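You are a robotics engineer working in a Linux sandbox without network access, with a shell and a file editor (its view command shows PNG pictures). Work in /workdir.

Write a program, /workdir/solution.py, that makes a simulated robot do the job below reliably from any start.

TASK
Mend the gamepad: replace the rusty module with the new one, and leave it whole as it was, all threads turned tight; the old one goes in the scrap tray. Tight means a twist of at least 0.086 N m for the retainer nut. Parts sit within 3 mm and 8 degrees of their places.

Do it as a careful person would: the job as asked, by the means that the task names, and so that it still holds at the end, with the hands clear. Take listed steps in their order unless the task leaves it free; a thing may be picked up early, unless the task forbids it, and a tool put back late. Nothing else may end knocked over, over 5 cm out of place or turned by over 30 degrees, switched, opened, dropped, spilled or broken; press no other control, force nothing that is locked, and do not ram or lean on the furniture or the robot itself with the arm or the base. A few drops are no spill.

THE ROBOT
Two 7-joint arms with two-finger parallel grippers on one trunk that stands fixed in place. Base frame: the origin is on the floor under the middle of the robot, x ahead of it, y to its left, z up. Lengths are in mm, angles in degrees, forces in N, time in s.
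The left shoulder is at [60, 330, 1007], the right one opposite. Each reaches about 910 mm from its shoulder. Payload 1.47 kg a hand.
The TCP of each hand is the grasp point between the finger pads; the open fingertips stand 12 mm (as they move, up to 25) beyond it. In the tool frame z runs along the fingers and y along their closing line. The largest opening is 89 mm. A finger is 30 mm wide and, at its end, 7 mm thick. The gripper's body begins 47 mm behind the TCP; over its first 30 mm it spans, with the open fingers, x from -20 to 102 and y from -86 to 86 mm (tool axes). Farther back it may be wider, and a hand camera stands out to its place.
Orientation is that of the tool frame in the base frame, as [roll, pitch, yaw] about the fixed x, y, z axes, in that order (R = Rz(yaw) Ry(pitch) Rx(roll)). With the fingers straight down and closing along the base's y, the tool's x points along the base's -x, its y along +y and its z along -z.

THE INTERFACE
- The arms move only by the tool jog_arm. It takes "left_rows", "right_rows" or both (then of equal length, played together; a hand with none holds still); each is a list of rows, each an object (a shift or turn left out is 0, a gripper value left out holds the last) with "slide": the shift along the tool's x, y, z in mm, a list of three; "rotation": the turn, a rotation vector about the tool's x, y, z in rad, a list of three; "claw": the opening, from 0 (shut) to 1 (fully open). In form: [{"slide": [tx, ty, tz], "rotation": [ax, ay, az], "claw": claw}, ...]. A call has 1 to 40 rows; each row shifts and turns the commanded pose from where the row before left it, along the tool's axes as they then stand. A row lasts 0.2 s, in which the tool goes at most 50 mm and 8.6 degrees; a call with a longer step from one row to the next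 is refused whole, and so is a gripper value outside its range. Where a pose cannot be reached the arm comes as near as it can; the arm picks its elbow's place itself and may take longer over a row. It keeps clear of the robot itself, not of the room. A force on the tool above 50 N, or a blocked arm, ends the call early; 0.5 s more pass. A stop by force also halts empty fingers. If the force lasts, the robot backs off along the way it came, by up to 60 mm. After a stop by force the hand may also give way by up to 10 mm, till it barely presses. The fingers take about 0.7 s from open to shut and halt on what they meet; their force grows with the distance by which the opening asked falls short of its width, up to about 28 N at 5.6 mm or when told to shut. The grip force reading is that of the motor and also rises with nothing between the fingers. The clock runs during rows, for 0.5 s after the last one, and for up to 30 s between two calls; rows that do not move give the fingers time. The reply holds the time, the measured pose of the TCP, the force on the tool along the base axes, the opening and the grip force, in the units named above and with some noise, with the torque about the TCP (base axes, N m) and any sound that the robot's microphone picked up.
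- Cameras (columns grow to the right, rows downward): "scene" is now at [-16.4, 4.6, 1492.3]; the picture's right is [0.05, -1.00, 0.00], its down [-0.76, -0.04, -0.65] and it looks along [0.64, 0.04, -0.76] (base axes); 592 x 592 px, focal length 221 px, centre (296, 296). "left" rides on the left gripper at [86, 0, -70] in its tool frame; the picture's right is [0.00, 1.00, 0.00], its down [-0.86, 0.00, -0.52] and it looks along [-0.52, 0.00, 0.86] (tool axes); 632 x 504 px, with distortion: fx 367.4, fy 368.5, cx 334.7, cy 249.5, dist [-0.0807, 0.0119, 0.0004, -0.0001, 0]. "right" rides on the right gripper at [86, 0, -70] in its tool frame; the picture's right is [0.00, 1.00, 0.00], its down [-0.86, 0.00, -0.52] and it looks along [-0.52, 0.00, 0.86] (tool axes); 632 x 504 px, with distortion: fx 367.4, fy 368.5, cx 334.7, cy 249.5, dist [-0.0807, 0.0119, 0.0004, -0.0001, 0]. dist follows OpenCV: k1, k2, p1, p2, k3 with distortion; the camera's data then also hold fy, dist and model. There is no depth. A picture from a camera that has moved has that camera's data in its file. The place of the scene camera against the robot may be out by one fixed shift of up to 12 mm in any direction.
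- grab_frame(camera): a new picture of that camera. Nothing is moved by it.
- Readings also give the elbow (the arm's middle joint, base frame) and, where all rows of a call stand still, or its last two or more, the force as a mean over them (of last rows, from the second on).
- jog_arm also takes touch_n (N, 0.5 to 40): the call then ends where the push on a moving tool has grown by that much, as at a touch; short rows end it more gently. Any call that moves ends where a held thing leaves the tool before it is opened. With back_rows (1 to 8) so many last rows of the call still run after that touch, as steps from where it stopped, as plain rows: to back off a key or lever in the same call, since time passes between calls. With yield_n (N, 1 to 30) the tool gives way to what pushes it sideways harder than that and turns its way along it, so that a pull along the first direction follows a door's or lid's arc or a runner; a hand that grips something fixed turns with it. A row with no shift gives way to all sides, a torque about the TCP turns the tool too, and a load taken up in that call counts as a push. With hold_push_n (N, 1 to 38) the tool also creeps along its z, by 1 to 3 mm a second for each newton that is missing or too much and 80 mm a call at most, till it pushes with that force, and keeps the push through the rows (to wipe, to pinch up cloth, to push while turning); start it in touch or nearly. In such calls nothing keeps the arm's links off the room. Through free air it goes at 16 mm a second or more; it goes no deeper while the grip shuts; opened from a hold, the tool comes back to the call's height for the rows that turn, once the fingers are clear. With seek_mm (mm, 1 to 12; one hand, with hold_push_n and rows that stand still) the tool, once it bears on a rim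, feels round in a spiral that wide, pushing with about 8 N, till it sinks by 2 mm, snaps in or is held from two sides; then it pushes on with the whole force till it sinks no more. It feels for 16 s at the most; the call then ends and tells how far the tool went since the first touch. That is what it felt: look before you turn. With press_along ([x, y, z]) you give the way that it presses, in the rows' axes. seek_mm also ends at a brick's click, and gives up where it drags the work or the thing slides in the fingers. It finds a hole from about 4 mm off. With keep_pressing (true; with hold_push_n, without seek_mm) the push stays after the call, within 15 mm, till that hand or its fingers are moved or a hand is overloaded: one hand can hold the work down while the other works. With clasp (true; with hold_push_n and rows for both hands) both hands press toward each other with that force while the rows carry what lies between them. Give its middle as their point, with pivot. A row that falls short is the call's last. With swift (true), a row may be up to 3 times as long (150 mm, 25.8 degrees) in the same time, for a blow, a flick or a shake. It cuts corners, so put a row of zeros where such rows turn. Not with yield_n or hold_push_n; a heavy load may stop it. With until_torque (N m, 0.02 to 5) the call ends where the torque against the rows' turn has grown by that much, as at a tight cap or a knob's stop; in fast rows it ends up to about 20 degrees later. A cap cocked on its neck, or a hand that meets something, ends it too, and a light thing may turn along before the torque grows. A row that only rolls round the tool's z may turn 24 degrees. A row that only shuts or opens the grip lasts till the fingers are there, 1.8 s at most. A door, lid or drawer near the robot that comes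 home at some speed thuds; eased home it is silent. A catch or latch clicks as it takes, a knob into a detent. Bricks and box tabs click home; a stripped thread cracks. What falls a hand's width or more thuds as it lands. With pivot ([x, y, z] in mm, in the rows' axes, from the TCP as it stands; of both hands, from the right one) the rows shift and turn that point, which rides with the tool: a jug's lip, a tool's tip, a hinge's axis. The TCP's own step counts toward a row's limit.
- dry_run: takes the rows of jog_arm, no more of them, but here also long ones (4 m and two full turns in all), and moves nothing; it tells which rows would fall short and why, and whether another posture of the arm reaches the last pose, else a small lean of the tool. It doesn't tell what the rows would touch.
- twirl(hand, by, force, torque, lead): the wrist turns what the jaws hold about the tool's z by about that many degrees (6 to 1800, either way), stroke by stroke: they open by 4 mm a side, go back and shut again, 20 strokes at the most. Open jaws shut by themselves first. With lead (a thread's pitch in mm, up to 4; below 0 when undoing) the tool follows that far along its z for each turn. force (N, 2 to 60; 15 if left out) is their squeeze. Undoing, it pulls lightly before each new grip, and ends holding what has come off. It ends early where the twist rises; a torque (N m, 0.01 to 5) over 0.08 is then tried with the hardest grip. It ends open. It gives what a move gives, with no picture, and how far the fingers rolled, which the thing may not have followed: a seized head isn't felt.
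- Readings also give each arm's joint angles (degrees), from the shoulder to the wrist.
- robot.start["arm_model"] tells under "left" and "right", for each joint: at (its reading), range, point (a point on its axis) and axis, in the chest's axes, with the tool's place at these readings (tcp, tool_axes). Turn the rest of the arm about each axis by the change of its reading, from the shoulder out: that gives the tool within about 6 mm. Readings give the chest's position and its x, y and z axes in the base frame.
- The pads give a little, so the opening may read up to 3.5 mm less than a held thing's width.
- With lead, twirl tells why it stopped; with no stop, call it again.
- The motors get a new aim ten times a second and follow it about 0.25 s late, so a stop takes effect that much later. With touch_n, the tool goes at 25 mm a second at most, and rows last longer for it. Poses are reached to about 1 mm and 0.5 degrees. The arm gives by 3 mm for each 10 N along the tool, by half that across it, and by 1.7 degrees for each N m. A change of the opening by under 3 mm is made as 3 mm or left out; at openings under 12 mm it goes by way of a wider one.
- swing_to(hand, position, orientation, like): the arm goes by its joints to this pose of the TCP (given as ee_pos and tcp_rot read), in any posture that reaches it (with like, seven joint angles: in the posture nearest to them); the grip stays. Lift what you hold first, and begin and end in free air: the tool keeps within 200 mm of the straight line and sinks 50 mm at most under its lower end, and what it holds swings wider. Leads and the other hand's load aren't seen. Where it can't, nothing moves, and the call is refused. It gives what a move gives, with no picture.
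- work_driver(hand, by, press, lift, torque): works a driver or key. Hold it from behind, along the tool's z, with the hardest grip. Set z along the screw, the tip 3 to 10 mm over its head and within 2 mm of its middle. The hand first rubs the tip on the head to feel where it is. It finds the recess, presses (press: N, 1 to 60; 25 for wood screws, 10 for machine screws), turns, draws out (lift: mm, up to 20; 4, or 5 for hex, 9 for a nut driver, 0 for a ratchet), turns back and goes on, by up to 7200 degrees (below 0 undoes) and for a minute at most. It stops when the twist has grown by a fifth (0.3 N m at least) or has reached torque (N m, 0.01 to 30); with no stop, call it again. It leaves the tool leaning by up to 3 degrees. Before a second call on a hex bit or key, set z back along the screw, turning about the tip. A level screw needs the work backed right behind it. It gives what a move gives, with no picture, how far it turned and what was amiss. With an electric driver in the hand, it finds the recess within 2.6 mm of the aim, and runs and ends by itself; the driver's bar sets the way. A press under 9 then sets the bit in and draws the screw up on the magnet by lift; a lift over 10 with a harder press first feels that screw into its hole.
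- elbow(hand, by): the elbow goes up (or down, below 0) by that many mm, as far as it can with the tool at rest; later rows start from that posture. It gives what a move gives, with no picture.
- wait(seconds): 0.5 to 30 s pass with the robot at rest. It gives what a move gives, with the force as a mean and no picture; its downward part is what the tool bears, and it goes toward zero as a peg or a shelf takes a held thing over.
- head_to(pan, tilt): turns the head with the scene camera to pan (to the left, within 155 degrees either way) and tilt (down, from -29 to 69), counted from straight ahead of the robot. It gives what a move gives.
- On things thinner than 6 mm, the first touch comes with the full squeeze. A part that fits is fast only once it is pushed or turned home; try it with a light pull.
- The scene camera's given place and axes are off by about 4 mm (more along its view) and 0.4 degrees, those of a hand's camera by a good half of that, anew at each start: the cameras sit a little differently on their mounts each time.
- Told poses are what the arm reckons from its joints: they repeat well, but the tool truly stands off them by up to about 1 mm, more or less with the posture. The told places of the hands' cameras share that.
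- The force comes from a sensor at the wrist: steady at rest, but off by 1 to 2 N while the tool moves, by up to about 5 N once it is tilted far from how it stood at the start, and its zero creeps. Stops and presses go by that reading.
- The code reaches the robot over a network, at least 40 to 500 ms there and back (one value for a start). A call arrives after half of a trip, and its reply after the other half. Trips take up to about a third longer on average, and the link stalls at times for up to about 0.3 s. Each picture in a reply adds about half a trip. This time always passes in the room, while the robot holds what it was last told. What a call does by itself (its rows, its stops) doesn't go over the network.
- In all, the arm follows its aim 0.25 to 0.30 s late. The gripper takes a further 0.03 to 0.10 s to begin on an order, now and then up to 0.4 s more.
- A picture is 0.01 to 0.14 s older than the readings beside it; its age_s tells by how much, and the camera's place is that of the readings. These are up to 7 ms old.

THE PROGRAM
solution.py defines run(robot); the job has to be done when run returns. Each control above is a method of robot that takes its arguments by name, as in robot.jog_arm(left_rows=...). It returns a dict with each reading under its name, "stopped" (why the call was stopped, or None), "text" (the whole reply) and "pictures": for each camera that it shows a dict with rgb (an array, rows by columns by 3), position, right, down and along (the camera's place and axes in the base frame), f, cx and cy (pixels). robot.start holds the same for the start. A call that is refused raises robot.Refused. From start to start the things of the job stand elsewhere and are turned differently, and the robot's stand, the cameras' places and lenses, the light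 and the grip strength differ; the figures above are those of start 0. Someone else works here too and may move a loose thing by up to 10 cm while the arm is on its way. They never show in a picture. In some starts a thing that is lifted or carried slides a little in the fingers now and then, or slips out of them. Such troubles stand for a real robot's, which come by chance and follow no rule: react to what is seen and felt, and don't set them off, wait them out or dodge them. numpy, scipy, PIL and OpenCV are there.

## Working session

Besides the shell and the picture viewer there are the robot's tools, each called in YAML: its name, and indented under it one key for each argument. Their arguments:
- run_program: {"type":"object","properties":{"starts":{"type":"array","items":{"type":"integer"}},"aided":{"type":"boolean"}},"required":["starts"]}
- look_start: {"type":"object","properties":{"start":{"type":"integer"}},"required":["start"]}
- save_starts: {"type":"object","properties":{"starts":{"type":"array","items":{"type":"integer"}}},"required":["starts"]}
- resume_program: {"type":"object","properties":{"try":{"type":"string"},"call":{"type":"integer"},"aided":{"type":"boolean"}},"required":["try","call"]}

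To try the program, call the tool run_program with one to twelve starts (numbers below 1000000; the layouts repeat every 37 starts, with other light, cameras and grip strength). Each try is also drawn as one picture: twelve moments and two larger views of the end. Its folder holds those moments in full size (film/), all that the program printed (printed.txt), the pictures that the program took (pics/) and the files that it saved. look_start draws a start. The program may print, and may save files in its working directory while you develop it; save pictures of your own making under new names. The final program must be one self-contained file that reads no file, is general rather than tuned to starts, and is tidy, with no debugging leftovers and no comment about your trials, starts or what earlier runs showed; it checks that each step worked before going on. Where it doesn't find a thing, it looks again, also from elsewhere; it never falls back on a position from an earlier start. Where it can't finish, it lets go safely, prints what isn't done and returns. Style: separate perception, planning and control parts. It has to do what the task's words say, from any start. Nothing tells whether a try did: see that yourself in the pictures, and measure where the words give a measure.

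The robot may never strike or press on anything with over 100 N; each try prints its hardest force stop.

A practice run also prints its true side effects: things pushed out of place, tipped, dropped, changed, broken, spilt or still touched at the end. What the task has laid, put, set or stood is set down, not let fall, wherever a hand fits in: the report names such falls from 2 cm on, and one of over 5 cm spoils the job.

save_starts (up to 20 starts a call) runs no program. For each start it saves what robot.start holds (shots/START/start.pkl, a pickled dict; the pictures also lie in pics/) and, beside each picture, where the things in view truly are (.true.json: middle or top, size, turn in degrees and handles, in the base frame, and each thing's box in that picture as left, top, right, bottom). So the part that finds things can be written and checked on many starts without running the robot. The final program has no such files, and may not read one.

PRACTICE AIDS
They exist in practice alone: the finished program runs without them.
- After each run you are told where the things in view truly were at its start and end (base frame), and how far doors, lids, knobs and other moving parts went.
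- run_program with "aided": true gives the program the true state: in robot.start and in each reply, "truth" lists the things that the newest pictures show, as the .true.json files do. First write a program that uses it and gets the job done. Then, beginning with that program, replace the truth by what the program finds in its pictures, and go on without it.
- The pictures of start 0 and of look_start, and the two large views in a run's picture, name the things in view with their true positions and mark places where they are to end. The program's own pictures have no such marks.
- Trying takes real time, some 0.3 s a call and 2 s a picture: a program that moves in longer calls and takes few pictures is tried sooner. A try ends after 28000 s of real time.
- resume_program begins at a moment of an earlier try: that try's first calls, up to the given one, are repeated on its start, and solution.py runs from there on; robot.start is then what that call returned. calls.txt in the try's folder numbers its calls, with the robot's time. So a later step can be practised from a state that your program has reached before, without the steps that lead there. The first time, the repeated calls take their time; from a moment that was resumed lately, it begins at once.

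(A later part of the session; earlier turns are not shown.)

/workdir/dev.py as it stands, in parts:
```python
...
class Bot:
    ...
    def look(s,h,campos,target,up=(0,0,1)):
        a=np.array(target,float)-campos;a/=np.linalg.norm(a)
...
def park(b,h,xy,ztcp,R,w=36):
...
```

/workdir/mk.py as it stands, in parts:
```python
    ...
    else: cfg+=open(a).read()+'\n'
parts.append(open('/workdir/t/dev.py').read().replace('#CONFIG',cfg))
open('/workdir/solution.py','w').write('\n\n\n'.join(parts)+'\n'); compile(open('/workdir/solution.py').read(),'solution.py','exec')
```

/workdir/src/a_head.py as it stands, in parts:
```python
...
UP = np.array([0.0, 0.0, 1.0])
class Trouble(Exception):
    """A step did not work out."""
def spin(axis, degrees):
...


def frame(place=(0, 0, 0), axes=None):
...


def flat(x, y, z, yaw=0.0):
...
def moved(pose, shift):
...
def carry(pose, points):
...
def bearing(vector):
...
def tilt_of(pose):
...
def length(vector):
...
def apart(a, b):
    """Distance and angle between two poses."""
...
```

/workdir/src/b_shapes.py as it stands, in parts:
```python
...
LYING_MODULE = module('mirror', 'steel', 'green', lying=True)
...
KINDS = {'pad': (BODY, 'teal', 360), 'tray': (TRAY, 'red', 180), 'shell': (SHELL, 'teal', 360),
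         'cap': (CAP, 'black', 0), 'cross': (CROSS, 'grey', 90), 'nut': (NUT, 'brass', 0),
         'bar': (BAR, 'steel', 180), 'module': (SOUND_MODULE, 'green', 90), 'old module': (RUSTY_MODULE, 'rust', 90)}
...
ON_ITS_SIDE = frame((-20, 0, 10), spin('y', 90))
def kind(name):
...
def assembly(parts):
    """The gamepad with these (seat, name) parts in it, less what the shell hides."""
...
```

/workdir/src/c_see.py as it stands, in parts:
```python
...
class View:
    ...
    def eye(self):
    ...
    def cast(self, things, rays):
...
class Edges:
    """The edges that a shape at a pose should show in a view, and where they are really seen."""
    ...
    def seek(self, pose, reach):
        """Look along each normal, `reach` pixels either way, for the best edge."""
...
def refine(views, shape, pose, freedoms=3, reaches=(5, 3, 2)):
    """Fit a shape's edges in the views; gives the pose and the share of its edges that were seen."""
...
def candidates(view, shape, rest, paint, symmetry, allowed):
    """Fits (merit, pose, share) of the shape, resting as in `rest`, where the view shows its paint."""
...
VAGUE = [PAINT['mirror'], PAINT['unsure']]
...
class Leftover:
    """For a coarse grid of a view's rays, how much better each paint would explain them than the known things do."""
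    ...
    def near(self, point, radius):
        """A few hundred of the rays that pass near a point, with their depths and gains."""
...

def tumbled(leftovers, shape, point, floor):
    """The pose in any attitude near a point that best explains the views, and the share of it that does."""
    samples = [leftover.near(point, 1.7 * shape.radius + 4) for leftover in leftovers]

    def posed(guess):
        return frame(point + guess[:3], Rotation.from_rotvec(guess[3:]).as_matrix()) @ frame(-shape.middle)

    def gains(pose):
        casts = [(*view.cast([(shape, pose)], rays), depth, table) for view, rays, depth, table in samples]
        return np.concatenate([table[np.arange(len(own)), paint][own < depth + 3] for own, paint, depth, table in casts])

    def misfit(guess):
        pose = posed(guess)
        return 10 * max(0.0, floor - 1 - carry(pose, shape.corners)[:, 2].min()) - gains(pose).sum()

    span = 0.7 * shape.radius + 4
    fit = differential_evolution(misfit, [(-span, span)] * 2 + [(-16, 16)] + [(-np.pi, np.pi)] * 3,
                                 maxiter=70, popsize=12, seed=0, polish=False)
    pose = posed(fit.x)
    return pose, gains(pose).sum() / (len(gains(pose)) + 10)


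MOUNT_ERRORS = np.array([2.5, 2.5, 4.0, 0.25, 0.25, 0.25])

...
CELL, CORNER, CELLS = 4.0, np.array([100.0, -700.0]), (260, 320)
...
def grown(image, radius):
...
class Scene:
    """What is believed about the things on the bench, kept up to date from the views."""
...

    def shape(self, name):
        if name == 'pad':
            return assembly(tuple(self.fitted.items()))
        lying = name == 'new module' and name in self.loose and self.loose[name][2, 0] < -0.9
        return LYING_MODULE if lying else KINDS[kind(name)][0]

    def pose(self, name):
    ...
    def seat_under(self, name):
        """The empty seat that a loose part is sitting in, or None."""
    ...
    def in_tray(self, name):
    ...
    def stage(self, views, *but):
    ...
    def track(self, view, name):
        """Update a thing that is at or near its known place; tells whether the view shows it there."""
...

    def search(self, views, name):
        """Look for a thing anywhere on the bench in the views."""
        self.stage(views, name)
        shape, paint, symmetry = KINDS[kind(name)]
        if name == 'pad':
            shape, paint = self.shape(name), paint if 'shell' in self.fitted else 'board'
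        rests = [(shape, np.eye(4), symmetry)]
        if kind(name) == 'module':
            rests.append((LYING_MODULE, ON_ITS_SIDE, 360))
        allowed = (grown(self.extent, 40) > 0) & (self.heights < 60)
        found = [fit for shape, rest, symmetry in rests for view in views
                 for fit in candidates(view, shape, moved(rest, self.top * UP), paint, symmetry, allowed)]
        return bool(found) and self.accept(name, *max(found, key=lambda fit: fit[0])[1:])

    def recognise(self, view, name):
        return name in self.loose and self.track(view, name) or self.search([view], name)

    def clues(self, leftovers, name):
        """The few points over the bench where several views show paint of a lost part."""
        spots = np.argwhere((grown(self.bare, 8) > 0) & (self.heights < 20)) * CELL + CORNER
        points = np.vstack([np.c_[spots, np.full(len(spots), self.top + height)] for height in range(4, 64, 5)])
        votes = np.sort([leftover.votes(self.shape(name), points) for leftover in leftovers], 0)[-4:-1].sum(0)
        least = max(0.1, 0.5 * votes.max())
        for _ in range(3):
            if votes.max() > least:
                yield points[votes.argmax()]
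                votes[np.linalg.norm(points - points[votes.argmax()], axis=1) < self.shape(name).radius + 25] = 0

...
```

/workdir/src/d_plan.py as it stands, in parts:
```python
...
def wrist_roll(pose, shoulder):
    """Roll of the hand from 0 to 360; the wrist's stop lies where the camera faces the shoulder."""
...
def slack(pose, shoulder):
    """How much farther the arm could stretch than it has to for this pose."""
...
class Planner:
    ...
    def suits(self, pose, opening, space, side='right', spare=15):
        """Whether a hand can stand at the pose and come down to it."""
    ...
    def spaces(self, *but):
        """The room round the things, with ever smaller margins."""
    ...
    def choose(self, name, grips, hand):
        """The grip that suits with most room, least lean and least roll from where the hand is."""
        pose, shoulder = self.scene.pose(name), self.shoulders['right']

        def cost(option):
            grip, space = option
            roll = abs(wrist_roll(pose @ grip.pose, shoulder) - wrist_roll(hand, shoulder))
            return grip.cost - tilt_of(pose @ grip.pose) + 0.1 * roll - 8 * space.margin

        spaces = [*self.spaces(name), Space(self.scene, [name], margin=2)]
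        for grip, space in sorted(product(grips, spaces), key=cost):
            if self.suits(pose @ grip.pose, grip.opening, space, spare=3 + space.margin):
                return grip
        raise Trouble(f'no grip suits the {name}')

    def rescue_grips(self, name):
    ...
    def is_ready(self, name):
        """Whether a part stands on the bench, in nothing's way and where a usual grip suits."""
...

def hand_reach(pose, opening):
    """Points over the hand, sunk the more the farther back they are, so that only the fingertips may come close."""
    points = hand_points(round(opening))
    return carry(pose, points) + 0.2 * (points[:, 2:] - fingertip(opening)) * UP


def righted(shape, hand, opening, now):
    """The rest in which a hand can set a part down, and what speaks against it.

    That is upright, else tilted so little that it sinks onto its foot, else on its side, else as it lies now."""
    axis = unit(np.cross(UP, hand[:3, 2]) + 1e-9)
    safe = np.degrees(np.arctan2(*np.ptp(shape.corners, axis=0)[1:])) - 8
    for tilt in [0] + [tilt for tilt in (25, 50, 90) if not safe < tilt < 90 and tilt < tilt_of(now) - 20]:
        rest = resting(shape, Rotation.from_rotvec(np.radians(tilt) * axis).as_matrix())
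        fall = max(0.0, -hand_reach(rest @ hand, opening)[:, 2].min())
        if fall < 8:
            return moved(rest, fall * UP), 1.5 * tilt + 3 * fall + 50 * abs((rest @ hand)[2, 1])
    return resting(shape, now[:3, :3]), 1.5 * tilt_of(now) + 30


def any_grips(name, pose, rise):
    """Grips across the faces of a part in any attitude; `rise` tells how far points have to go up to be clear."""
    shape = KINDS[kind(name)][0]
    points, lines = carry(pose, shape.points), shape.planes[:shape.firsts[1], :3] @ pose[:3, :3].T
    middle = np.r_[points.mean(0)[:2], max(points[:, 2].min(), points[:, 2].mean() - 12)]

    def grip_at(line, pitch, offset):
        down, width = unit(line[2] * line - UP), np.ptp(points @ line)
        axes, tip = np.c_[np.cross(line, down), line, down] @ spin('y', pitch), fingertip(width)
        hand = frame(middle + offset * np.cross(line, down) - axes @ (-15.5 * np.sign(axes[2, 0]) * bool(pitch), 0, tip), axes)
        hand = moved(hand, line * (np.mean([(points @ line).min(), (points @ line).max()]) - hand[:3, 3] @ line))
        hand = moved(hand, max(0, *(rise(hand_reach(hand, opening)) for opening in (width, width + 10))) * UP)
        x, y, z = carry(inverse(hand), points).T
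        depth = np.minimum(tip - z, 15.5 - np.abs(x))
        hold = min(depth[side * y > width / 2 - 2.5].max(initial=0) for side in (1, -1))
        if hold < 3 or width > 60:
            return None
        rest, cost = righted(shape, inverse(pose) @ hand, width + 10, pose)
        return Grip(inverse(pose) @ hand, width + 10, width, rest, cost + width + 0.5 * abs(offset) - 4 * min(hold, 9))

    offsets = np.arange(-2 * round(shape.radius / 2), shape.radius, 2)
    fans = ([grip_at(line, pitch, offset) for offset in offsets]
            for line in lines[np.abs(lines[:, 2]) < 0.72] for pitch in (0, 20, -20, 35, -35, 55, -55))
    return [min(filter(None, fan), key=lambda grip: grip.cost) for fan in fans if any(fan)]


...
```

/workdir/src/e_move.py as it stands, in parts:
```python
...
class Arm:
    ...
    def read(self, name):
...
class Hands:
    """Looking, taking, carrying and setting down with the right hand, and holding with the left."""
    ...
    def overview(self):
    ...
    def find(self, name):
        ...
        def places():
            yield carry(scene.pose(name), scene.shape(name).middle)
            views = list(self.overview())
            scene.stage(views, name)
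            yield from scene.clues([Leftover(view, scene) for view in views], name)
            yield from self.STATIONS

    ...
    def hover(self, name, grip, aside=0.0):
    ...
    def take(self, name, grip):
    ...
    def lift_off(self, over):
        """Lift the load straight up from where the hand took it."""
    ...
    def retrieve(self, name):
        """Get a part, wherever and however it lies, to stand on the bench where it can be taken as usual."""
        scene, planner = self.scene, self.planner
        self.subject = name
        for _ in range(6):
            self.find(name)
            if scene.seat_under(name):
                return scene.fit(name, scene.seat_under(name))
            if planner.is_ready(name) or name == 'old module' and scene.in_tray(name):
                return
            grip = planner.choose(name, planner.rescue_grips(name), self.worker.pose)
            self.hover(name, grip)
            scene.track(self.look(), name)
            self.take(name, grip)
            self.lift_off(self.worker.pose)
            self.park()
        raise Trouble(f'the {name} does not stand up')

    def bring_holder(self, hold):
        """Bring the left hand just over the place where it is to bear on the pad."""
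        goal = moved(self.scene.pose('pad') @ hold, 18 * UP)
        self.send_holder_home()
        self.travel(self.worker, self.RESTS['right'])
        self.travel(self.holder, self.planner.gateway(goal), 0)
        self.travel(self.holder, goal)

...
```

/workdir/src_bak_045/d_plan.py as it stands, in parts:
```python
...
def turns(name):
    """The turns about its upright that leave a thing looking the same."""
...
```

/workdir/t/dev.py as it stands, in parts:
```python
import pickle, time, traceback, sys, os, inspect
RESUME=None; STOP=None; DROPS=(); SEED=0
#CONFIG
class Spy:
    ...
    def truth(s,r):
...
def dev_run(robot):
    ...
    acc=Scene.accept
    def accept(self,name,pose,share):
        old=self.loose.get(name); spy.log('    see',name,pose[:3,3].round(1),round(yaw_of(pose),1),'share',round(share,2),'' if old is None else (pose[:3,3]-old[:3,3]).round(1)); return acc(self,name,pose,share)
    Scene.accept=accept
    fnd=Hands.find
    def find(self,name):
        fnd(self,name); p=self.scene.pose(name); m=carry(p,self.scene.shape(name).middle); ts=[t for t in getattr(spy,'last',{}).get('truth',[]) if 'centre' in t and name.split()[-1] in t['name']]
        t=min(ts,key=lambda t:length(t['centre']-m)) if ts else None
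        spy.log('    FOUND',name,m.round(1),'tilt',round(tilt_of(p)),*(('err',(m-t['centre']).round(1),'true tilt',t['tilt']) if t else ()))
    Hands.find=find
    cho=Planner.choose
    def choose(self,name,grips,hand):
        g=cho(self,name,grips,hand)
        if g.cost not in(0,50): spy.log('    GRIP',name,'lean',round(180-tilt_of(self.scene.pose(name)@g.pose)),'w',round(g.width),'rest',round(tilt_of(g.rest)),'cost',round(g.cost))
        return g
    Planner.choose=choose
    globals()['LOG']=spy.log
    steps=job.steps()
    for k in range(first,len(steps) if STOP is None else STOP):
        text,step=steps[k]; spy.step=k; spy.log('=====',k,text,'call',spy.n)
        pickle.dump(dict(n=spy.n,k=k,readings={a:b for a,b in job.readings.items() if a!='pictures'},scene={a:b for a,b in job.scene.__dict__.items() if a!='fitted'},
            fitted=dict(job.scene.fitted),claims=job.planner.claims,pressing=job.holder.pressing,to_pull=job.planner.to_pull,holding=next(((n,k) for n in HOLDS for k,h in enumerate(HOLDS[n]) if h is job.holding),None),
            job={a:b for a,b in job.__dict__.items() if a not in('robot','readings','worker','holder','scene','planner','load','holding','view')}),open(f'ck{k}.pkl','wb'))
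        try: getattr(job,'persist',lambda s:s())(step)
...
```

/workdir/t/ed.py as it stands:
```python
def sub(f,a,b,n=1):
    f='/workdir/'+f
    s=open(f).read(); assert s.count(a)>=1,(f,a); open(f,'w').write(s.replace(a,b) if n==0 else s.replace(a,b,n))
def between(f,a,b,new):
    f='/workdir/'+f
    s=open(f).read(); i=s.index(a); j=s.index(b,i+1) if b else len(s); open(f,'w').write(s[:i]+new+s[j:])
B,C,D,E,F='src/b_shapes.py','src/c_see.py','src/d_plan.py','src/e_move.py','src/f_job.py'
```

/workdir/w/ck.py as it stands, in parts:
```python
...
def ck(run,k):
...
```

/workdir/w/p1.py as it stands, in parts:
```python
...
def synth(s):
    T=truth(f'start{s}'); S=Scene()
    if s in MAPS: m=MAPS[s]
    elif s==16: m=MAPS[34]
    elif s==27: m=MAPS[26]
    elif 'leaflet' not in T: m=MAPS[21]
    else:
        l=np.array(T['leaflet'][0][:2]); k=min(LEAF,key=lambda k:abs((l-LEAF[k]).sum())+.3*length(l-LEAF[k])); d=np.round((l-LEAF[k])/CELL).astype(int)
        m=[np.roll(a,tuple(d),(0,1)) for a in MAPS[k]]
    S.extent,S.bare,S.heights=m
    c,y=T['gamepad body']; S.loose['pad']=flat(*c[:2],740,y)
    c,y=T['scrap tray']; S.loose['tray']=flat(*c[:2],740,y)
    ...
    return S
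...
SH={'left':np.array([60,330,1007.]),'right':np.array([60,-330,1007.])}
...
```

```bash
cd /workdir && for s in 17 26 11 19 24 13; do echo "--- $s"; grep -E "spot|level|FOUND|GRIP|MISHAP|TRUE (moved|new)|take>grip|see new" runs/046_start$s/log.txt | sed 's/np.float64//; s/\([0-9]\.[0-9]\)[0-9]*/\1/g' | cut -c1-130 | head -34; done
```

```text
--- 17
      TRUE new place thumb cap [657.0, 6.0, 795.0] -16.0 tilt 0
    see new module [ 763.3 -145.   750. ] 173.6 share 0.9 
29 pick>take>grip>order R t 55.6 [631.0, 22.6, 789.5] F [-0.1, -0.1, 0.0] Mz 0.0 w 58.0  
      TRUE new place thumb cap [557.0, -51.0, 795.0] -90.0 tilt 0
    spot new module [ 756.  -140.   758.6] area 0.2 edges 0.6 (4.0, (11.2))
    level 0.7 free 0.7
    FOUND new module [ 744.6 -139.5  749.6] tilt 90 err [ 0.6 -0.5 -0.4] true tilt 90
    GRIP new module lean 55 w 20 rest 0 cost -13
    see new module [ 764.5 -142.5  749.6] 174.5 share 0.7 [-0.  -1.1  0. ]
51 retrieve>take>grip>order R t 97.4 [735.8, -140.0, 767.7] F [-0.1, -0.3, 0.7] Mz 0.0 w 20.0  
MISHAP the load slipped out of the fingers
    spot new module [ 708.  -132.   758.6] area 0.3 edges 0.6 (1.9, (9.2))
    level 0.7 free 0.7
    FOUND new module [ 695.6 -128.4  749.6] tilt 90 err [ 0.6 -0.4 -0.4] true tilt 90
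    GRIP new module lean 0 w 20 rest 90 cost 149
    see new module [ 714.6 -134.6  749.6] 161.3 share 0.6 [0.1 0.1 0. ]
76 retrieve>take>grip>order R t 138.8 [698.9, -129.7, 766.0] F [0.0, -0.1, 0.2] Mz 0.0 w 20.0  
    spot new module [424.   56.  758.6] area 0.3 edges 0.5 (2.1, (2.5))
    level 0.7 free 0.7
    FOUND new module [412.3  61.2 749.6] tilt 90 err [ 0.3  0.2 -0.4] true tilt 90
    GRIP new module lean 55 w 20 rest 0 cost -13
    see new module [430.9  54.2 749.6] 161.7 share 0.8 [-0.4 -0.7  0. ]
96 retrieve>take>grip>order R t 180.0 [403.8, 63.5, 768.3] F [-0.2, -0.1, 0.9] Mz 0.0 w 20.0  
    spot new module [420.   68.  748.6] area 0.2 edges 0.2 (3.6, (8.9))
    spot new module [420.   68.  748.6] area 0.5 edges 0.9 (0.2, (2.7))
    level 0.9 free 0.9
    FOUND new module [419.8  68.  759.6] tilt 0 err [-0.2  0.  -0.4] true tilt 0
    spot new module [420.   68.  748.6] area 0.5 edges 0.9 (0.2, (2.0))
    level 0.9 free 0.9
    FOUND new module [419.9  68.1 759.6] tilt 0 err [-0.1  0.1 -0.4] true tilt 0
--- 26
      TRUE new place thumb cap [721.0, 24.0, 795.0] 7.0 tilt 0
    see new module [568.1  30.3 750. ] -136.0 share 0.9 
    spot new module [564.   24.  758.2] area 0.1 edges 0.2 (8.7, (30.5))
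    spot new module [564.   20.  753.2] area 0.3 edges 0.6 (2.5, (4.8))
    level 0.7 free 0.7
    FOUND new module [554.5  14.2 749.2] tilt 90 err [ 0.5 -0.8 -0.8] true tilt 90
    GRIP new module lean 0 w 40 rest 90 cost 169
    see new module [568.7  27.9 749.2] -136.8 share 0.8 [-0.2 -0.2  0. ]
59 retrieve>take>grip>order R t 131.2 [554.4, 14.1, 764.5] F [0.0, 0.1, -0.2] Mz -0.0 w 40.0  
    spot new module [584.  -96.  753.2] area 0.3 edges 0.6 (2.6, (10.9))
    level 0.7 free 0.7
    FOUND new module [ 572.6 -100.3  749.2] tilt 90 err [ 0.6 -0.3 -0.8] true tilt 90
    GRIP new module lean 55 w 20 rest 0 cost -13
    see new module [591.5 -92.2 749.2] -156.2 share 0.8 [0.6 0.  0. ]
81 retrieve>take>grip>order R t 176.2 [564.5, -103.8, 767.6] F [1.0, 0.6, -0.4] Mz -0.0 w 20.0  
    spot new module [ 564.  -108.   748.2] area 0.1 edges 0.2 (1.9, (12.8))
    spot new module [ 564.  -108.   748.2] area 0.5 edges 0.9 (0.4, (1.2))
    level 0.9 free 0.9
    FOUND new module [ 564.  -107.6  759.2] tilt 0 err [ 0.  -0.6 -0.8] true tilt 0
120 pick>take>grip>order R t 255.3 [688.8, 28.3, 785.5] F [1.1, 2.6, -0.6] Mz -0.0 w 58.1  
      TRUE new place thumb cap [535.0, -27.0, 795.0] -69.0 tilt 0
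--- 11
      TRUE new place thumb cap [610.0, -92.0, 795.0] -87.0 tilt 0
    see new module [ 868.7 -223.2  750. ] 69.6 share 0.8 
31 pick>take>grip>order R t 68.9 [616.3, -63.6, 784.9] F [-0.1, 0.1, 0.0] Mz -0.0 w 58.5  
      TRUE new place thumb cap [555.0, -43.0, 795.0] -96.0 tilt 0
    spot new module [ 872.  -212.   753.1] area 0.2 edges 0.6 (1.5, (7.5))
    spot new module [ 872.  -212.   758.1] area 0.2 edges 0.6 (4.0, (9.3))
    level 0.7 free 0.7
    FOUND new module [ 877.  -202.1  749.1] tilt 90 err [ 0.   0.9 -0.9] true tilt 90
    GRIP new module lean 55 w 40 rest 90 cost 172
    see new module [ 870.3 -220.9  749.1] 69.5 share 0.7 [ 0.3 -0.1  0. ]
75 retrieve>take>grip>order R t 149.2 [868.5, -199.0, 766.1] F [-0.1, 0.5, -0.5] Mz -0.0 w 40.0  
    spot new module [420.   48.  753.1] area 0.4 edges 0.6 (5.4, (10.8))
    level 0.7 free 0.7
    FOUND new module [418.9  61.  749.1] tilt 90 err [-1.1 -0.  -0.9] true tilt 90
    GRIP new module lean 35 w 20 rest 0 cost -10
    see new module [419.6  40.4 749.1] 90.5 share 0.7 [ 0.6 -0.6  0. ]
96 retrieve>take>grip>order R t 198.3 [418.9, 67.0, 769.8] F [-0.1, 0.2, -0.2] Mz 0.0 w 19.9  
    spot new module [ 548.  -124.   753.1] area 0.1 edges 0.2 (7.6, (7.9))
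    spot new module [ 548.  -124.   748.1] area 0.6 edges 0.9 (0.4, (1.6))
    level 0.9 free 0.9
    FOUND new module [ 548.5 -125.3  759.1] tilt 0 err [-0.5 -0.3 -0.9] true tilt 0
--- 19
      TRUE new place thumb cap [607.0, 7.0, 795.0] -41.0 tilt 0
    see new module [653.1  91.8 750. ] -42.0 share 0.9 
    spot new module [660.   84.  753.6] area 0.2 edges 0.5 (1.0, (3.4))
    level 0.7 free 0.7
    FOUND new module [669.8  75.6 749.6] tilt 90 err [-0.2 -0.4 -0.4] true tilt 90
    GRIP new module lean 20 w 40 rest 90 cost 171
    see new module [655.6  89.5 749.6] -43.3 share 0.8 [0.5 0.3 0. ]
41 retrieve>take>grip>order R t 83.8 [671.0, 77.4, 769.0] F [-0.1, 0.4, 0.2] Mz 0.0 w 40.0  
    spot new module [572.  -92.  758.6] area 0.3 edges 0.6 (1.6, (7.3))
    level 0.7 free 0.7
    FOUND new module [ 580.3 -100.1  749.6] tilt 90 err [-0.7 -0.1 -0.4] true tilt 90
    GRIP new module lean 35 w 20 rest 0 cost -10
    see new module [565.  -85.7 749.6] -42.5 share 0.7 [-0.6  0.7  0. ]
61 retrieve>take>grip>order R t 122.5 [584.5, -103.2, 770.3] F [0.1, 0.4, 0.4] Mz 0.0 w 20.0  
    spot new module [580.  -92.  748.6] area 0.1 edges 0.1 (1.7, (10.1))
    spot new module [580.  -92.  748.6] area 0.6 edges 0.9 (0.5, (5.3))
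    level 0.9 free 0.9
    FOUND new module [580.1 -92.4 759.6] tilt 0 err [ 0.1 -0.4 -0.4] true tilt 0
101 pick>take>grip>order R t 202.1 [591.5, 32.0, 785.8] F [-0.3, 0.4, 0.3] Mz 0.0 w 58.1  
      TRUE new place thumb cap [579.0, -11.0, 795.0] -93.0 tilt 0
--- 24
      TRUE new place thumb cap [691.0, 16.0, 795.0] -103.0 tilt 0
    see new module [793.7 -41.1 750. ] -73.5 share 0.8 
32 pick>take>grip>order R t 73.7 [705.8, 41.1, 785.6] F [0.2, 0.0, -0.6] Mz 0.0 w 57.9  
      TRUE new place thumb cap [562.0, 40.0, 795.0] -81.0 tilt 0
    spot new module [800.  -52.  758.9] area 0.3 edges 0.6 (2.5, (7.8))
    level 0.7 free 0.7
    FOUND new module [803.8 -62.3 749.9] tilt 90 err [-0.2 -0.3 -0.1] true tilt 90
    GRIP new module lean 35 w 40 rest 90 cost 172
      TRUE new place module [898.0, -41.0, 750.0] -71.0 tilt 90
    see new module [798.2 -43.1 749.9] -73.6 share 0.0 [0. 0. 0.]
54 retrieve>take>grip>order R t 112.8 [799.8, -63.4, 769.2] F [0.5, -0.2, -0.3] Mz 0.0 w 0.0  
MISHAP the fingers missed the new module
    spot new module [896.  -28.  753.9] area 0.1 edges 0.1 (4.0, (15.0))
    spot new module [588.   20.  778.9] area 0.2 edges 0.0 (0.0, (0.0))
    spot new module [372.   92.  798.9] area 0.0 edges 0.0 (9.2, (4.0))
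    spot new module [572.  124.  783.9] area 0.1 edges 0.8 (7.5, (19.7))
    spot new module [892.  -32.  758.9] area 0.2 edges 0.6 (2.9, (7.5))
    level 0.7 free 0.7
    FOUND new module [897.9 -41.3 749.9] tilt 90 err [-0.1 -0.3 -0.1] true tilt 90
MISHAP no grip suits the new module
    spot new module [892.  -32.  758.9] area 0.2 edges 0.6 (5.7, (13.3))
    spot new module [1008.  -204.   743.9] area 0.4 edges 0.0 (6.2, (36.3))
    level 0.7 free 0.7
    FOUND new module [897.8 -41.3 749.9] tilt 90 err [-0.2 -0.3 -0.1] true tilt 90
MISHAP no grip suits the new module
    spot new module [892.  -32.  758.9] area 0.2 edges 0.6 (2.0, (3.4))
    spot new module [1008.  -204.   743.9] area 0.3 edges 0.0 (8.2, (10.4))
    spot new module [892.  -32.  758.9] area 0.2 edges 0.6 (1.2, (10.2))
    spot new module [584.   12.  793.9] area 0.1 edges 0.0 (0.0, (0.0))
    spot new module [372.   92.  798.9] area 0.0 edges 0.0 (0.1, (0.0))
    spot new module [ 896.  -164.   743.9] area 0.2 edges 0.0 (0.0, (0.0))
    spot new module [816.  -48.  743.9] area 0.6 edges 0.0 (6.3, (10.1))
    spot new module [784.  -24.  773.9] area 0.5 edges 0.0 (4.6, (11.0))
    spot new module [584.   28.  793.9] area 0.0 edges 0.4 (16.3, (34.3))
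--- 13
      TRUE new place thumb cap [705.0, -223.0, 795.0] -64.0 tilt 0
    see new module [776.3 -72.  750. ] -30.9 share 0.9 
28 pick>take>grip>order R t 59.6 [699.8, -192.6, 786.6] F [0.4, -0.3, 2.4] Mz 0.0 w 57.9  
      TRUE new place thumb cap [653.0, -165.0, 795.0] -107.0 tilt 0
    spot new module [780.  -80.  758.6] area 0.2 edges 0.5 (6.8, (20.3))
    spot new module [780.  -80.  753.6] area 0.0 edges 0.1 (6.4, (25.9))
    spot new module [780.  -84.  753.6] area 0.0 edges 0.2 (11.0, (45.1))
    spot new module [ 664.  -208.   753.6] area 0.3 edges 0.3 (3.3, (19.7))
    spot new module [692.  -88.  778.6] area 0.2 edges 0.4 (4.2, (6.9))
    spot new module [ 644.  -196.   793.6] area 0.3 edges 0.2 (10.6, (7.6))
    spot new module [ 664.  -212.   748.6] area 0.3 edges 0.0 (0.0, (0.0))
    spot new module [348.  104.  743.6] area 0.0 edges 0.0 (34.5, (128.1))
    spot new module [336.   40.  748.6] area 0.0 edges 0.0 (16.6, (21.2))
    spot new module [376.   52.  778.6] area 0.0 edges 0.0 (10.7, (6.4))
    spot new module [780.  -80.  758.6] area 0.1 edges 0.3 (11.1, (11.3))
    spot new module [680.  -60.  763.6] area 0.2 edges 0.1 (17.1, (5.1))
    spot new module [ 668.  -196.   788.6] area 0.1 edges 0.1 (9.5, (35.8))
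    spot new module [ 644.  -168.   753.6] area 0.1 edges 0.0 (0.0, (0.0))
    spot new module [784.  -68.  743.6] area 0.1 edges 0.5 (7.8, (49.1))
MISHAP the new module is nowhere in sight
    spot new module [780.  -80.  753.6] area 0.2 edges 0.6 (2.1, (6.9))
    spot new module [780.  -80.  753.6] area 0.2 edges 0.5 (3.8, (10.2))
    spot new module [780.  -80.  758.6] area 0.1 edges 0.6 (4.8, (22.3))
    spot new module [ 648.  -208.   743.6] area 0.3 edges 0.3 (8.5, (42.7))
    spot new module [ 664.  -188.   788.6] area 0.2 edges 0.3 (3.5, (12.6))
    spot new module [676.  -76.  743.6] area 0.3 edges 0.0 (6.4, (20.8))
    spot new module [424.   92.  753.6] area 0.4 edges 0.0 (4.7, (0.6))
    spot new module [472.  104.  788.6] area 0.1 edges 0.0 (0.0, (0.0))
    spot new module [ 640.  -192.   798.6] area 0.2 edges 0.0 (5.1, (39.5))
    spot new module [ 656.  -208.   743.6] area 0.3 edges 0.5 (6.0, (19.2))
    FOUND new module [ 655.6 -197.9  762. ] tilt 64 err [-137.4 -110.9   12. ] true tilt 90
MISHAP no grip suits the new module
    spot new module [ 668.  -208.   743.6] area 0.2 edges 0.6 (8.3, (17.7))
    spot new module [ 660.  -192.   793.6] area 0.1 edges 0.0 (0.0, (0.0))
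```

```bash
cd /workdir && PYTHONPATH=t python3 - <<'EOF'
from ed import *
between(C,"def tumbled(","MOUNT_ERRORS",'''def tumbled(samples, shape, point, floor):
    """The pose in any attitude near a point that best explains the samples of the views."""
    def posed(guess):
        return frame(point + guess[:3], Rotation.from_rotvec(guess[3:]).as_matrix()) @ frame(-shape.middle)

    def misfit(guess):
        pose = posed(guess)
        return 10 * max(0.0, floor - 1 - carry(pose, shape.corners)[:, 2].min()) - explains(samples, shape, pose)[0].sum()

    span = 0.7 * shape.radius + 4
    return posed(differential_evolution(misfit, [(-span, span)] * 2 + [(-16, 16)] + [(-np.pi, np.pi)] * 3,
                                        maxiter=70, popsize=12, seed=0, polish=False).x)


def explains(samples, shape, pose):
    """The gains of the sampled rays that would meet a shape at this pose, and the paints that they would meet."""
    found = []
    for view, rays, depth, gains in samples:
        own, paint = view.cast([(shape, pose)], rays)
        found.append(np.c_[gains[np.arange(len(own)), paint], paint][own < depth + 3])
    return np.vstack(found).T


def merit(leftovers, shape, pose):
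    """How much of a shape's paint at this pose is otherwise unexplained, plus how many of its edges show; up to 2."""
    gains, paints = explains([one.near(carry(pose, shape.middle), shape.radius) for one in leftovers], shape, pose)
    gains, agreeing = gains[~np.isin(paints, VAGUE)], [np.empty(0)]
    for edges in filter(len, (Edges(one.view, shape, pose) for one in leftovers)):
        edges.seek(pose, 2)
        agreeing.append(edges.agreeing(pose))
    return gains.sum() / (len(gains) + 15) + np.concatenate(agreeing).sum() / (sum(map(len, agreeing)) + 40)


''')
sub(C,"""    def shape(self, name):
        if name == 'pad':
            return assembly(tuple(self.fitted.items()))
        lying = name == 'new module' and name in self.loose and self.loose[name][2, 0] < -0.9
        return LYING_MODULE if lying else KINDS[kind(name)][0]
""","""    def shape(self, name, pose=None):
        if name == 'pad':
            return assembly(tuple(self.fitted.items()))
        pose = self.loose.get(name, np.eye(4)) if pose is None else pose
        return LYING_MODULE if name == 'new module' and pose[2, 0] < -0.9 else KINDS[kind(name)][0]
""")
between(C,"    def search(self, views, name):","    def recognise(",'''    def rest_fits(self, views, name):
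        """Fits (merit, pose, share) of a thing that rests anywhere on the bench in the views."""
        self.stage(views, name)
        _, paint, symmetry = KINDS[kind(name)]
        paint = 'board' if name == 'pad' and 'shell' not in self.fitted else paint
        rests = [(np.eye(4), symmetry)] + [(ON_ITS_SIDE, 360)] * name.endswith('module')
        allowed = (grown(self.extent, 40) > 0) & (self.heights < 60)
        return [fit for rest, symmetry in rests for view in views
                for fit in candidates(view, self.shape(name, rest), moved(rest, self.top * UP), paint, symmetry, allowed)]

    def search(self, views, name):
        found = self.rest_fits(views, name)
        return bool(found) and self.accept(name, *max(found, key=lambda fit: fit[0])[1:])

''')
between(C,"    def clues(self, leftovers","    def accept(",'''    def leftovers(self, views, name):
        """What the views show besides the other things, whose places are brought up to date first."""
        for other in [other for other in self.loose if other != name]:
            self.stage(views, name, other)
            pose, share = refine(views, self.shape(other), self.loose[other], reaches=(10, 5, 3, 2))
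            if share > 0.65 and apart(pose, self.loose[other])[0] < 12:
                self.loose[other] = pose
        self.stage(views, name)
        return [Leftover(view, self) for view in views]

    def clues(self, leftovers, name):
        """The few points over the bench where several views show paint of a lost part."""
        spots = np.argwhere((grown(self.bare, 8) > 0) & (self.heights < 20)) * CELL + CORNER
        points = np.vstack([np.c_[spots, np.full(len(spots), self.top + height)] for height in range(4, 64, 5)])
        votes = np.sort([leftover.votes(self.shape(name), points) for leftover in leftovers], 0)[-4:-1].sum(0)
        least = max(0.1, 0.5 * votes.max())
        for _ in range(3):
            if votes.max() > least:
                yield points[votes.argmax()]
                votes[np.linalg.norm(points - points[votes.argmax()], axis=1) < self.shape(name).radius + 25] = 0

    def guesses(self, views, leftovers, name):
        """Poses that a lost part may have: at rest on the bench, or in any attitude and on top of anything."""
        shape = KINDS[kind(name)][0]
        for _, pose, _ in sorted(self.rest_fits(views, name), key=lambda fit: -fit[0])[:4]:
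            yield pose
        for point in self.clues(leftovers, name):
            pose = tumbled([one.near(point, 1.7 * shape.radius + 4) for one in leftovers], shape, point, self.top)
            yield from (pose, pose @ frame(2 * shape.middle * UP, spin('x', 180)))

    def spot(self, views, name):
        """Look in views from all round for a part that may have fallen anyhow; tells whether they show it."""
        leftovers, best = self.leftovers(views, name), (0.8, None)
        for guess in self.guesses(views, leftovers, name):
            for bonus, pose in self.variants(views, name, guess):
                best = max(best, (bonus + merit(leftovers, self.shape(name, pose), pose), pose), key=lambda fit: fit[0])
                LOG('      spot', name, carry(pose, self.shape(name).middle).round(), round(tilt_of(pose)), bonus, round(merit(leftovers, self.shape(name, pose), pose), 2))
            if best[0] > 1.55:
                break
        if best[1] is not None:
            self.loose[name] = best[1]
        return best[1] is not None

    def variants(self, views, name, pose):
        """A guess as it is, fitted freely, and fitted flat on the bench, each with a bonus for being likely."""
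        middle = KINDS[kind(name)][0].middle
        if kind(name) in ('bar', 'nut', 'cross') and pose[2, 2] < 0:
            pose = pose @ frame(2 * middle, spin('x', 180))
        pose = min((pose @ turn for turn in turns(name)), key=lambda pose: round(pose[2, 0], 1))
        free = refine(views, self.shape(name, pose), pose, 6, (8, 5, 3, 2))[0]
        yield from ((0, pose), (0, free))
        rest = ON_ITS_SIDE if name.endswith('module') and tilt_of(free) > 45 else np.eye(4)
        level = flat(0, 0, self.top, bearing(free[:3, :3] @ rest[0, :3])) @ rest
        shift = carry(free, middle) - carry(level, middle)
        if abs(shift[2]) < 5 and apart(level, free)[1] < 30:
            yield 0.15, refine(views, self.shape(name, level), moved(level, shift * (1, 1, 0)))[0]

''')
sub(E,"""            views = list(self.overview())
            scene.stage(views, name)
            yield from scene.clues([Leftover(view, scene) for view in views], name)
""","""            yield from scene.clues(scene.leftovers(list(self.overview()), name), name)
""")
between(E,"        self.subject = name\n        for _ in range(6):","    def bring_holder(",'''        self.subject, doubted = name, False
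        for _ in range(8):
            self.find(name)
            if scene.seat_under(name):
                return scene.fit(name, scene.seat_under(name))
            if planner.is_ready(name) or name == 'old module' and scene.in_tray(name):
                return None
            grip = planner.choose(name, planner.rescue_grips(name), self.worker.pose)
            self.hover(name, grip)
            doubted = not (scene.track(self.look(), name) or doubted)
            if not doubted:
                self.take(name, grip)
                self.lift_off(self.worker.pose)
                self.park()
        raise Trouble(f'the {name} does not stand up')

''')
s=open('t/dev.py').read()
s=s.replace("    Hands.find=find\n","""    Hands.find=find
    spt=Scene.spot
    def spot(self,views,name):
        if SAVE: pickle.dump(dict(name=name,views=[dict(rgb=v.rgb.astype(np.float16),told=v.told,pose=v.pose,lens=v.lens,warp=v.warp,hands=[p for _,p in v.hands]) for v in views],truth=spy.last.get('truth'),scene=self.__dict__),open(f'spot{spy.n}.pkl','wb'))
        return spt(self,views,name)
    Scene.spot=spot
""").replace("DROPS=(); SEED=0","DROPS=(); SEED=0; SAVE=True")
open('t/dev.py','w').write(s)
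EOF
cat > w/g2.py <<'EOF'
from ck import *
job=ck('046_start24',3); S=job.scene; Pl=job.planner; n='new module'
S.loose[n]=flat(897.9,-41.3,S.top,-71)@frame((0,0,0))@ON_ITS_SIDE
for yaw in (-71,-41,-11,19):
  S.loose[n]=flat(897.9,-41.3,S.top,yaw)@ON_ITS_SIDE
  gs=Pl.rescue_grips(n); sh=Pl.shoulders['right']
  print(yaw,[(round(180-tilt_of(S.pose(n)@g.pose)),round(g.width),round(slack(S.pose(n)@g.pose,sh)),round(wrist_roll(S.pose(n)@g.pose,sh))) for g in sorted(gs,key=lambda g:-slack(S.pose(n)@g.pose,sh))[:3]])
EOF
cd w; python3 g2.py; sed -i 's/for pitch in (0, 20, -20, 35, -35, 55, -55))/for pitch in (0, 20, -20, 35, -35, 55, -55, -64))/' ../src/d_plan.py; python3 g2.py; python3 dr2.py 045 | grep -v "spot"
```

```text
-71 [(55, 40, -11, 180), (35, 40, -43, 0), (35, 40, -43, 180)]
-41 [(55, 40, -26, 118), (35, 40, -60, 318), (35, 40, -60, 138)]
-11 [(55, 20, -21, 242), (35, 20, -56, 42), (35, 20, -56, 222)]
19 [(55, 20, -5, 180), (35, 20, -41, 0), (35, 20, -41, 180)]
-71 [(55, 40, -11, 180), (35, 40, -43, 0), (35, 40, -43, 180)]
-41 [(55, 40, -26, 118), (35, 40, -60, 318), (35, 40, -60, 138)]
-11 [(55, 20, -21, 242), (35, 20, -56, 42), (35, 20, -56, 222)]
19 [(55, 20, -5, 180), (35, 20, -41, 0), (35, 20, -41, 180)]
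bar True err [-1.2 -0.6 -1.6] tilt 10 170 yaw 140 -40.0 4 s
nut True err [-0.5 -0.4  0.4] tilt 9 0 yaw -144 -52.0 9 s
```

```bash
cd /workdir && PYTHONPATH=t python3 - <<'EOF'
from ed import *
sub(D,"55, -55, -64))","55, -55, -62))")
sub(D,"def hand_reach(pose, opening):","def hand_reach(pose, opening, slope):")
sub(D,"+ 0.2 * (points[:, 2:]","+ slope * (points[:, 2:]")
sub(D,"hand_reach(rest @ hand, opening)","hand_reach(rest @ hand, opening, 0.2)")
sub(D,"hand_reach(hand, opening))","hand_reach(hand, opening, 0.11))")
sub(D,"""            if self.suits(pose @ grip.pose, grip.opening, space, spare=3 + space.margin):""",
"""            if self.suits(pose @ grip.pose, grip.opening, space, spare=-6 if space is spaces[-1] else 3 + space.margin):""")
EOF
cd w; python3 g2.py; python3 - <<'EOF'
from p1 import *
print(sorted(round(length(np.subtract(truth(f'start{s}')['module'][0],SH['right']))) for s in range(37)))
EOF
cd ..; cat > t/x6.py <<'EOF'
DROPS={(4,'left cap'),(6,'cross'),(8,'nut'),(9,'bar')}
EOF
python3 mk.py 10 t/x6.py
```

```text
-71 [(55, 40, -11, 180), (35, 40, -43, 0), (35, 40, -43, 180)]
-41 [(55, 40, -26, 118), (35, 40, -60, 318), (35, 40, -60, 138)]
-11 [(55, 20, -21, 242), (35, 20, -58, 42), (35, 20, -58, 222)]
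19 [(55, 20, -5, 180), (35, 20, -41, 0), (35, 20, -41, 180)]
[524, 614, 634, 655, 663, 671, 690, 697, 702, 704, 707, 727, 728, 729, 731, 737, 751, 755, 771, 773, 777, 790, 795, 800, 803, 805, 809, 814, 823, 825, 832, 833, 834, 837, 856, 865, 866]
```

```bash
cd /workdir && sed -i 's/(0, 20, -20, 35, -35, 55, -55, -62))/(0, 20, -20, 35, -35, 55, 62))/' src/d_plan.py && cd w && python3 g2.py && python3 g1.py | head -12; cd .. && python3 mk.py 10 t/x6.py
```

```text
-71 [(55, 40, -11, 180), (62, 40, -11, 180), (35, 40, -43, 0)]
-41 [(62, 40, -21, 108), (55, 40, -26, 118), (35, 40, -60, 318)]
-11 [(62, 20, -15, 253), (55, 20, -21, 242), (35, 20, -58, 42)]
19 [(62, 20, -3, 180), (55, 20, -5, 180), (35, 20, -41, 0)]
new module 90 28 0.2 s
   cost -10 w 20.2 lean 35 cam -0.6 [ 6.6  0.  30.5] -> tilt 0 fall 0.5 lean 55 cam 0.8
   cost -13 w 20.2 lean 55 cam 0.8 [ 8.7  0.  28. ] -> tilt 0 fall 0.8 lean 35 cam -0.6
   cost -13 w 20.2 lean 62 cam 0.9 [10.   0.  26.3] -> tilt 0 fall 0.0 lean 28 cam -0.5
   cost 149 w 20.2 lean 0 cam 0.0 [-3.5  0.  26.3] -> tilt 90 fall 0.0 lean 0 cam 0.0
left cap 97 70 0.4 s
   cost 44 w 21.9 lean 21 cam -0.3 [ 5.7  2.2 31.8] -> tilt 25 fall 3.5 lean 52 cam 0.8
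   cost 44 w 21.9 lean 21 cam -0.3 [ 5.7 -2.2 31.8] -> tilt 25 fall 3.5 lean 52 cam 0.8
   cost 3 w 21.9 lean 62 cam 0.9 [20.8  2.  28.4] -> tilt 0 fall 2.7 lean 35 cam -0.6
   cost 3 w 21.9 lean 62 cam 0.9 [20.8 -2.  28.4] -> tilt 0 fall 2.7 lean 35 cam -0.6
left cap 180 196 1.0 s
   cost 133 w 21.9 lean 35 cam -0.6 [-1.6 13.9 30.5] -> tilt 90 fall 2.1 lean 55 cam 0.8
```

run_program:
  starts: [13,24,21,16]
  aided: true

```text
start 13: the program ran to its end; ended at 712 s after 362 calls; force stops 0; side effects: none; picture: runs/047_start13/film.png
truly, at the start (base frame, mm): gamepad body middle [684.0, -199.0, 766.0], turned -64.0 degrees; module middle [793.0, -87.0, 750.0], turned -32.0 degrees; top shell middle [684.0, -199.0, 770.0], turned -64.0 degrees; direction cross middle [685.0, -138.0, 791.0], turned -64.0 degrees; thumb cap middle [679.0, -168.0, 795.0], turned -64.0 degrees; thumb cap middle [705.0, -223.0, 795.0], turned -64.0 degrees; scrap tray top [558.0, 63.0, 744.0], turned 37.0 degrees; scrap tray middle [558.0, 63.0, 751.0], turned 37.0 degrees; leaflet middle [727.0, 197.0, 873.0], turned -45.0 degrees
truly, at the end (base frame, mm): gamepad body middle [655.0, -134.0, 766.0], turned -106.0 degrees; retainer bar middle [590.0, -108.0, 742.0], turned -79.0 degrees; module middle [518.0, -46.0, 760.0], turned -82.0 degrees; module middle [655.0, -165.0, 774.0], turned -106.0 degrees; retainer nut middle [565.0, -173.0, 745.0], turned -95.0 degrees; top shell middle [781.0, -189.0, 756.0], turned -127.0 degrees; direction cross middle [481.0, -2.0, 745.0], turned -35.0 degrees; thumb cap middle [669.0, -245.0, 748.0], turned -65.0 degrees; thumb cap middle [709.0, -277.0, 748.0], turned -106.0 degrees; rusty module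 middle [672.0, -107.0, 774.0], turned -106.0 degrees; scrap tray top [558.0, 63.0, 744.0], turned 37.0 degrees; scrap tray middle [558.0, 63.0, 751.0], turned 37.0 degrees; leaflet middle [727.0, 197.0, 873.0], turned -45.0 degrees
Mishap: the load slipped out of the fingers.
Mishap: the load slipped out of the fingers.
Mishap: the load slipped out of the fingers.
Mishap: the load slipped out of the fingers.
done to step 10

start 24: the program ran to its end; ended at 873 s after 442 calls; force stops 0; side effects: none; picture: runs/047_start24/film.png
truly, at the start (base frame, mm): gamepad body middle [689.0, 47.0, 766.0], turned -103.0 degrees; module middle [804.0, -62.0, 750.0], turned -74.0 degrees; top shell middle [689.0, 47.0, 770.0], turned -103.0 degrees; direction cross middle [728.0, 94.0, 791.0], turned -103.0 degrees; thumb cap middle [704.0, 74.0, 795.0], turned -103.0 degrees; thumb cap middle [691.0, 16.0, 795.0], turned -103.0 degrees; scrap tray top [556.0, 237.0, 744.0], turned -41.0 degrees; scrap tray middle [556.0, 237.0, 751.0], turned -41.0 degrees
truly, at the end (base frame, mm): gamepad body middle [548.0, 67.0, 766.0], turned -81.0 degrees; retainer bar middle [444.0, 108.0, 742.0], turned -33.0 degrees; module middle [597.0, -45.0, 760.0], turned -62.0 degrees; module middle [562.0, 39.0, 774.0], turned -80.0 degrees; top shell middle [684.0, 36.0, 756.0], turned -101.0 degrees; direction cross middle [484.0, 44.0, 745.0], turned 121.0 degrees; thumb cap middle [647.0, -79.0, 748.0], turned 13.0 degrees; thumb cap middle [684.0, -99.0, 748.0], turned -81.0 degrees; rusty module middle [552.0, 98.0, 774.0], turned -81.0 degrees; scrap tray top [556.0, 237.0, 744.0], turned -41.0 degrees; scrap tray middle [556.0, 237.0, 751.0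], turned -41.0 degrees; leaflet middle [798.0, 268.0, 873.0], turned -45.0 degrees
Mishap: the fingers missed the new module.
Mishap: the load slipped out of the fingers.
Mishap: the load slipped out of the fingers.
Mishap: the load slipped out of the fingers.
Mishap: the load slipped out of the fingers.
done to step 10

start 21: the program ran to its end; ended at 287 s after 143 calls; force stops 0; side effects: none; picture: runs/047_start21/film.png
truly, at the start (base frame, mm): gamepad body middle [668.0, 15.0, 766.0], turned -90.0 degrees; module middle [848.0, -215.0, 750.0], turned -138.0 degrees; top shell middle [668.0, 15.0, 770.0], turned -90.0 degrees; direction cross middle [696.0, 70.0, 791.0], turned -90.0 degrees; thumb cap middle [677.0, 45.0, 795.0], turned -90.0 degrees; thumb cap middle [678.0, -15.0, 795.0], turned -90.0 degrees; scrap tray top [609.0, 215.0, 744.0], turned -50.0 degrees; scrap tray middle [609.0, 215.0, 751.0], turned -50.0 degrees
truly, at the end (base frame, mm): gamepad body middle [580.0, 37.0, 766.0], turned -88.0 degrees; module middle [933.0, -259.0, 750.0], turned -127.0 degrees; top shell middle [580.0, 37.0, 770.0], turned -88.0 degrees; direction cross middle [606.0, 93.0, 791.0], turned -88.0 degrees; thumb cap middle [588.0, 67.0, 795.0], turned -88.0 degrees; thumb cap middle [590.0, 7.0, 795.0], turned -88.0 degrees; scrap tray top [609.0, 215.0, 744.0], turned -50.0 degrees; leaflet middle [1143.0, -73.0, 873.0], turned 135.0 degrees; scrap tray middle [609.0, 215.0, 751.0], turned -50.0 degrees
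Mishap: the fingers missed the new module.
Mishap: no grip suits the new module.
Mishap: no grip suits the new module.
Mishap: no grip suits the new module.
Mishap: no grip suits the new module.
Mishap: no grip suits the new module.
FAILED step 3 stand the new module up Trouble('it went wrong again and again')

start 16: the program ran to its end; ended at 287 s after 120 calls; force stops 0; side effects: none; picture: runs/047_start16/film.png
truly, at the start (base frame, mm): gamepad body middle [541.0, -127.0, 766.0], turned -59.0 degrees; module middle [734.0, -53.0, 750.0], turned 81.0 degrees; top shell middle [541.0, -127.0, 770.0], turned -59.0 degrees; direction cross middle [537.0, -66.0, 791.0], turned -59.0 degrees; thumb cap middle [533.0, -97.0, 795.0], turned -59.0 degrees; thumb cap middle [565.0, -148.0, 795.0], turned -59.0 degrees; scrap tray top [379.0, -163.0, 744.0], turned 9.0 degrees; leaflet middle [425.0, 104.0, 873.0], turned 0.0 degrees; scrap tray middle [379.0, -163.0, 751.0], turned 9.0 degrees; pulley sheave middle [395.0, 285.0, 749.0], turned 180.0 degrees; pulley sheave middle [490.0, 285.0, 749.0], turned 180.0 degrees; flanged bearing middle [433.0, 370.0, 748.0], turned 180.0 degrees; flanged bearing middle [495.0, 370.0, 748.0], turned 180.0 degrees
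truly, at the end (base frame, mm): gamepad body middle [596.0, -163.0, 766.0], turned -63.0 degrees; module middle [685.0, -251.0, 760.0], turned -98.0 degrees; top shell middle [596.0, -163.0, 770.0], turned -63.0 degrees; direction cross middle [597.0, -102.0, 791.0], turned -63.0 degrees; thumb cap middle [591.0, -133.0, 795.0], turned -63.0 degrees; thumb cap middle [618.0, -186.0, 795.0], turned -63.0 degrees; scrap tray top [379.0, -163.0, 744.0], turned 9.0 degrees; knurled nut middle [490.0, 445.0, 747.0], turned -180.0 degrees; cover plate middle [670.0, 440.0, 754.0], turned 180.0 degrees; flanged bearing middle [495.0, 370.0, 748.0], turned 180.0 degrees; cover rest middle [670.0, 440.0, 746.0], turned 180.0 degrees; knurled nut middle [420.0, 445.0, 747.0], turned -180.0 degrees; flanged bearing middle [433.0, 370.0, 748.0], turned 180.0 degrees; pulley sheave middle [490.0, 285.0, 749.0], turned 180.0 degrees; pulley wall plate middle [670.0, 305.0, 776.0], turned 180.0 degrees; pulley sheave middle [395.0, 285.0, 749.0], turned 180.0 degrees
Mishap: no clear way was found.
Mishap: no clear way was found.
Mishap: no clear way was found.
Mishap: no clear way was found.
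Mishap: no clear way was found.
Mishap: no clear way was found.
FAILED step 4 take off the left cap Trouble('it went wrong again and again')
```

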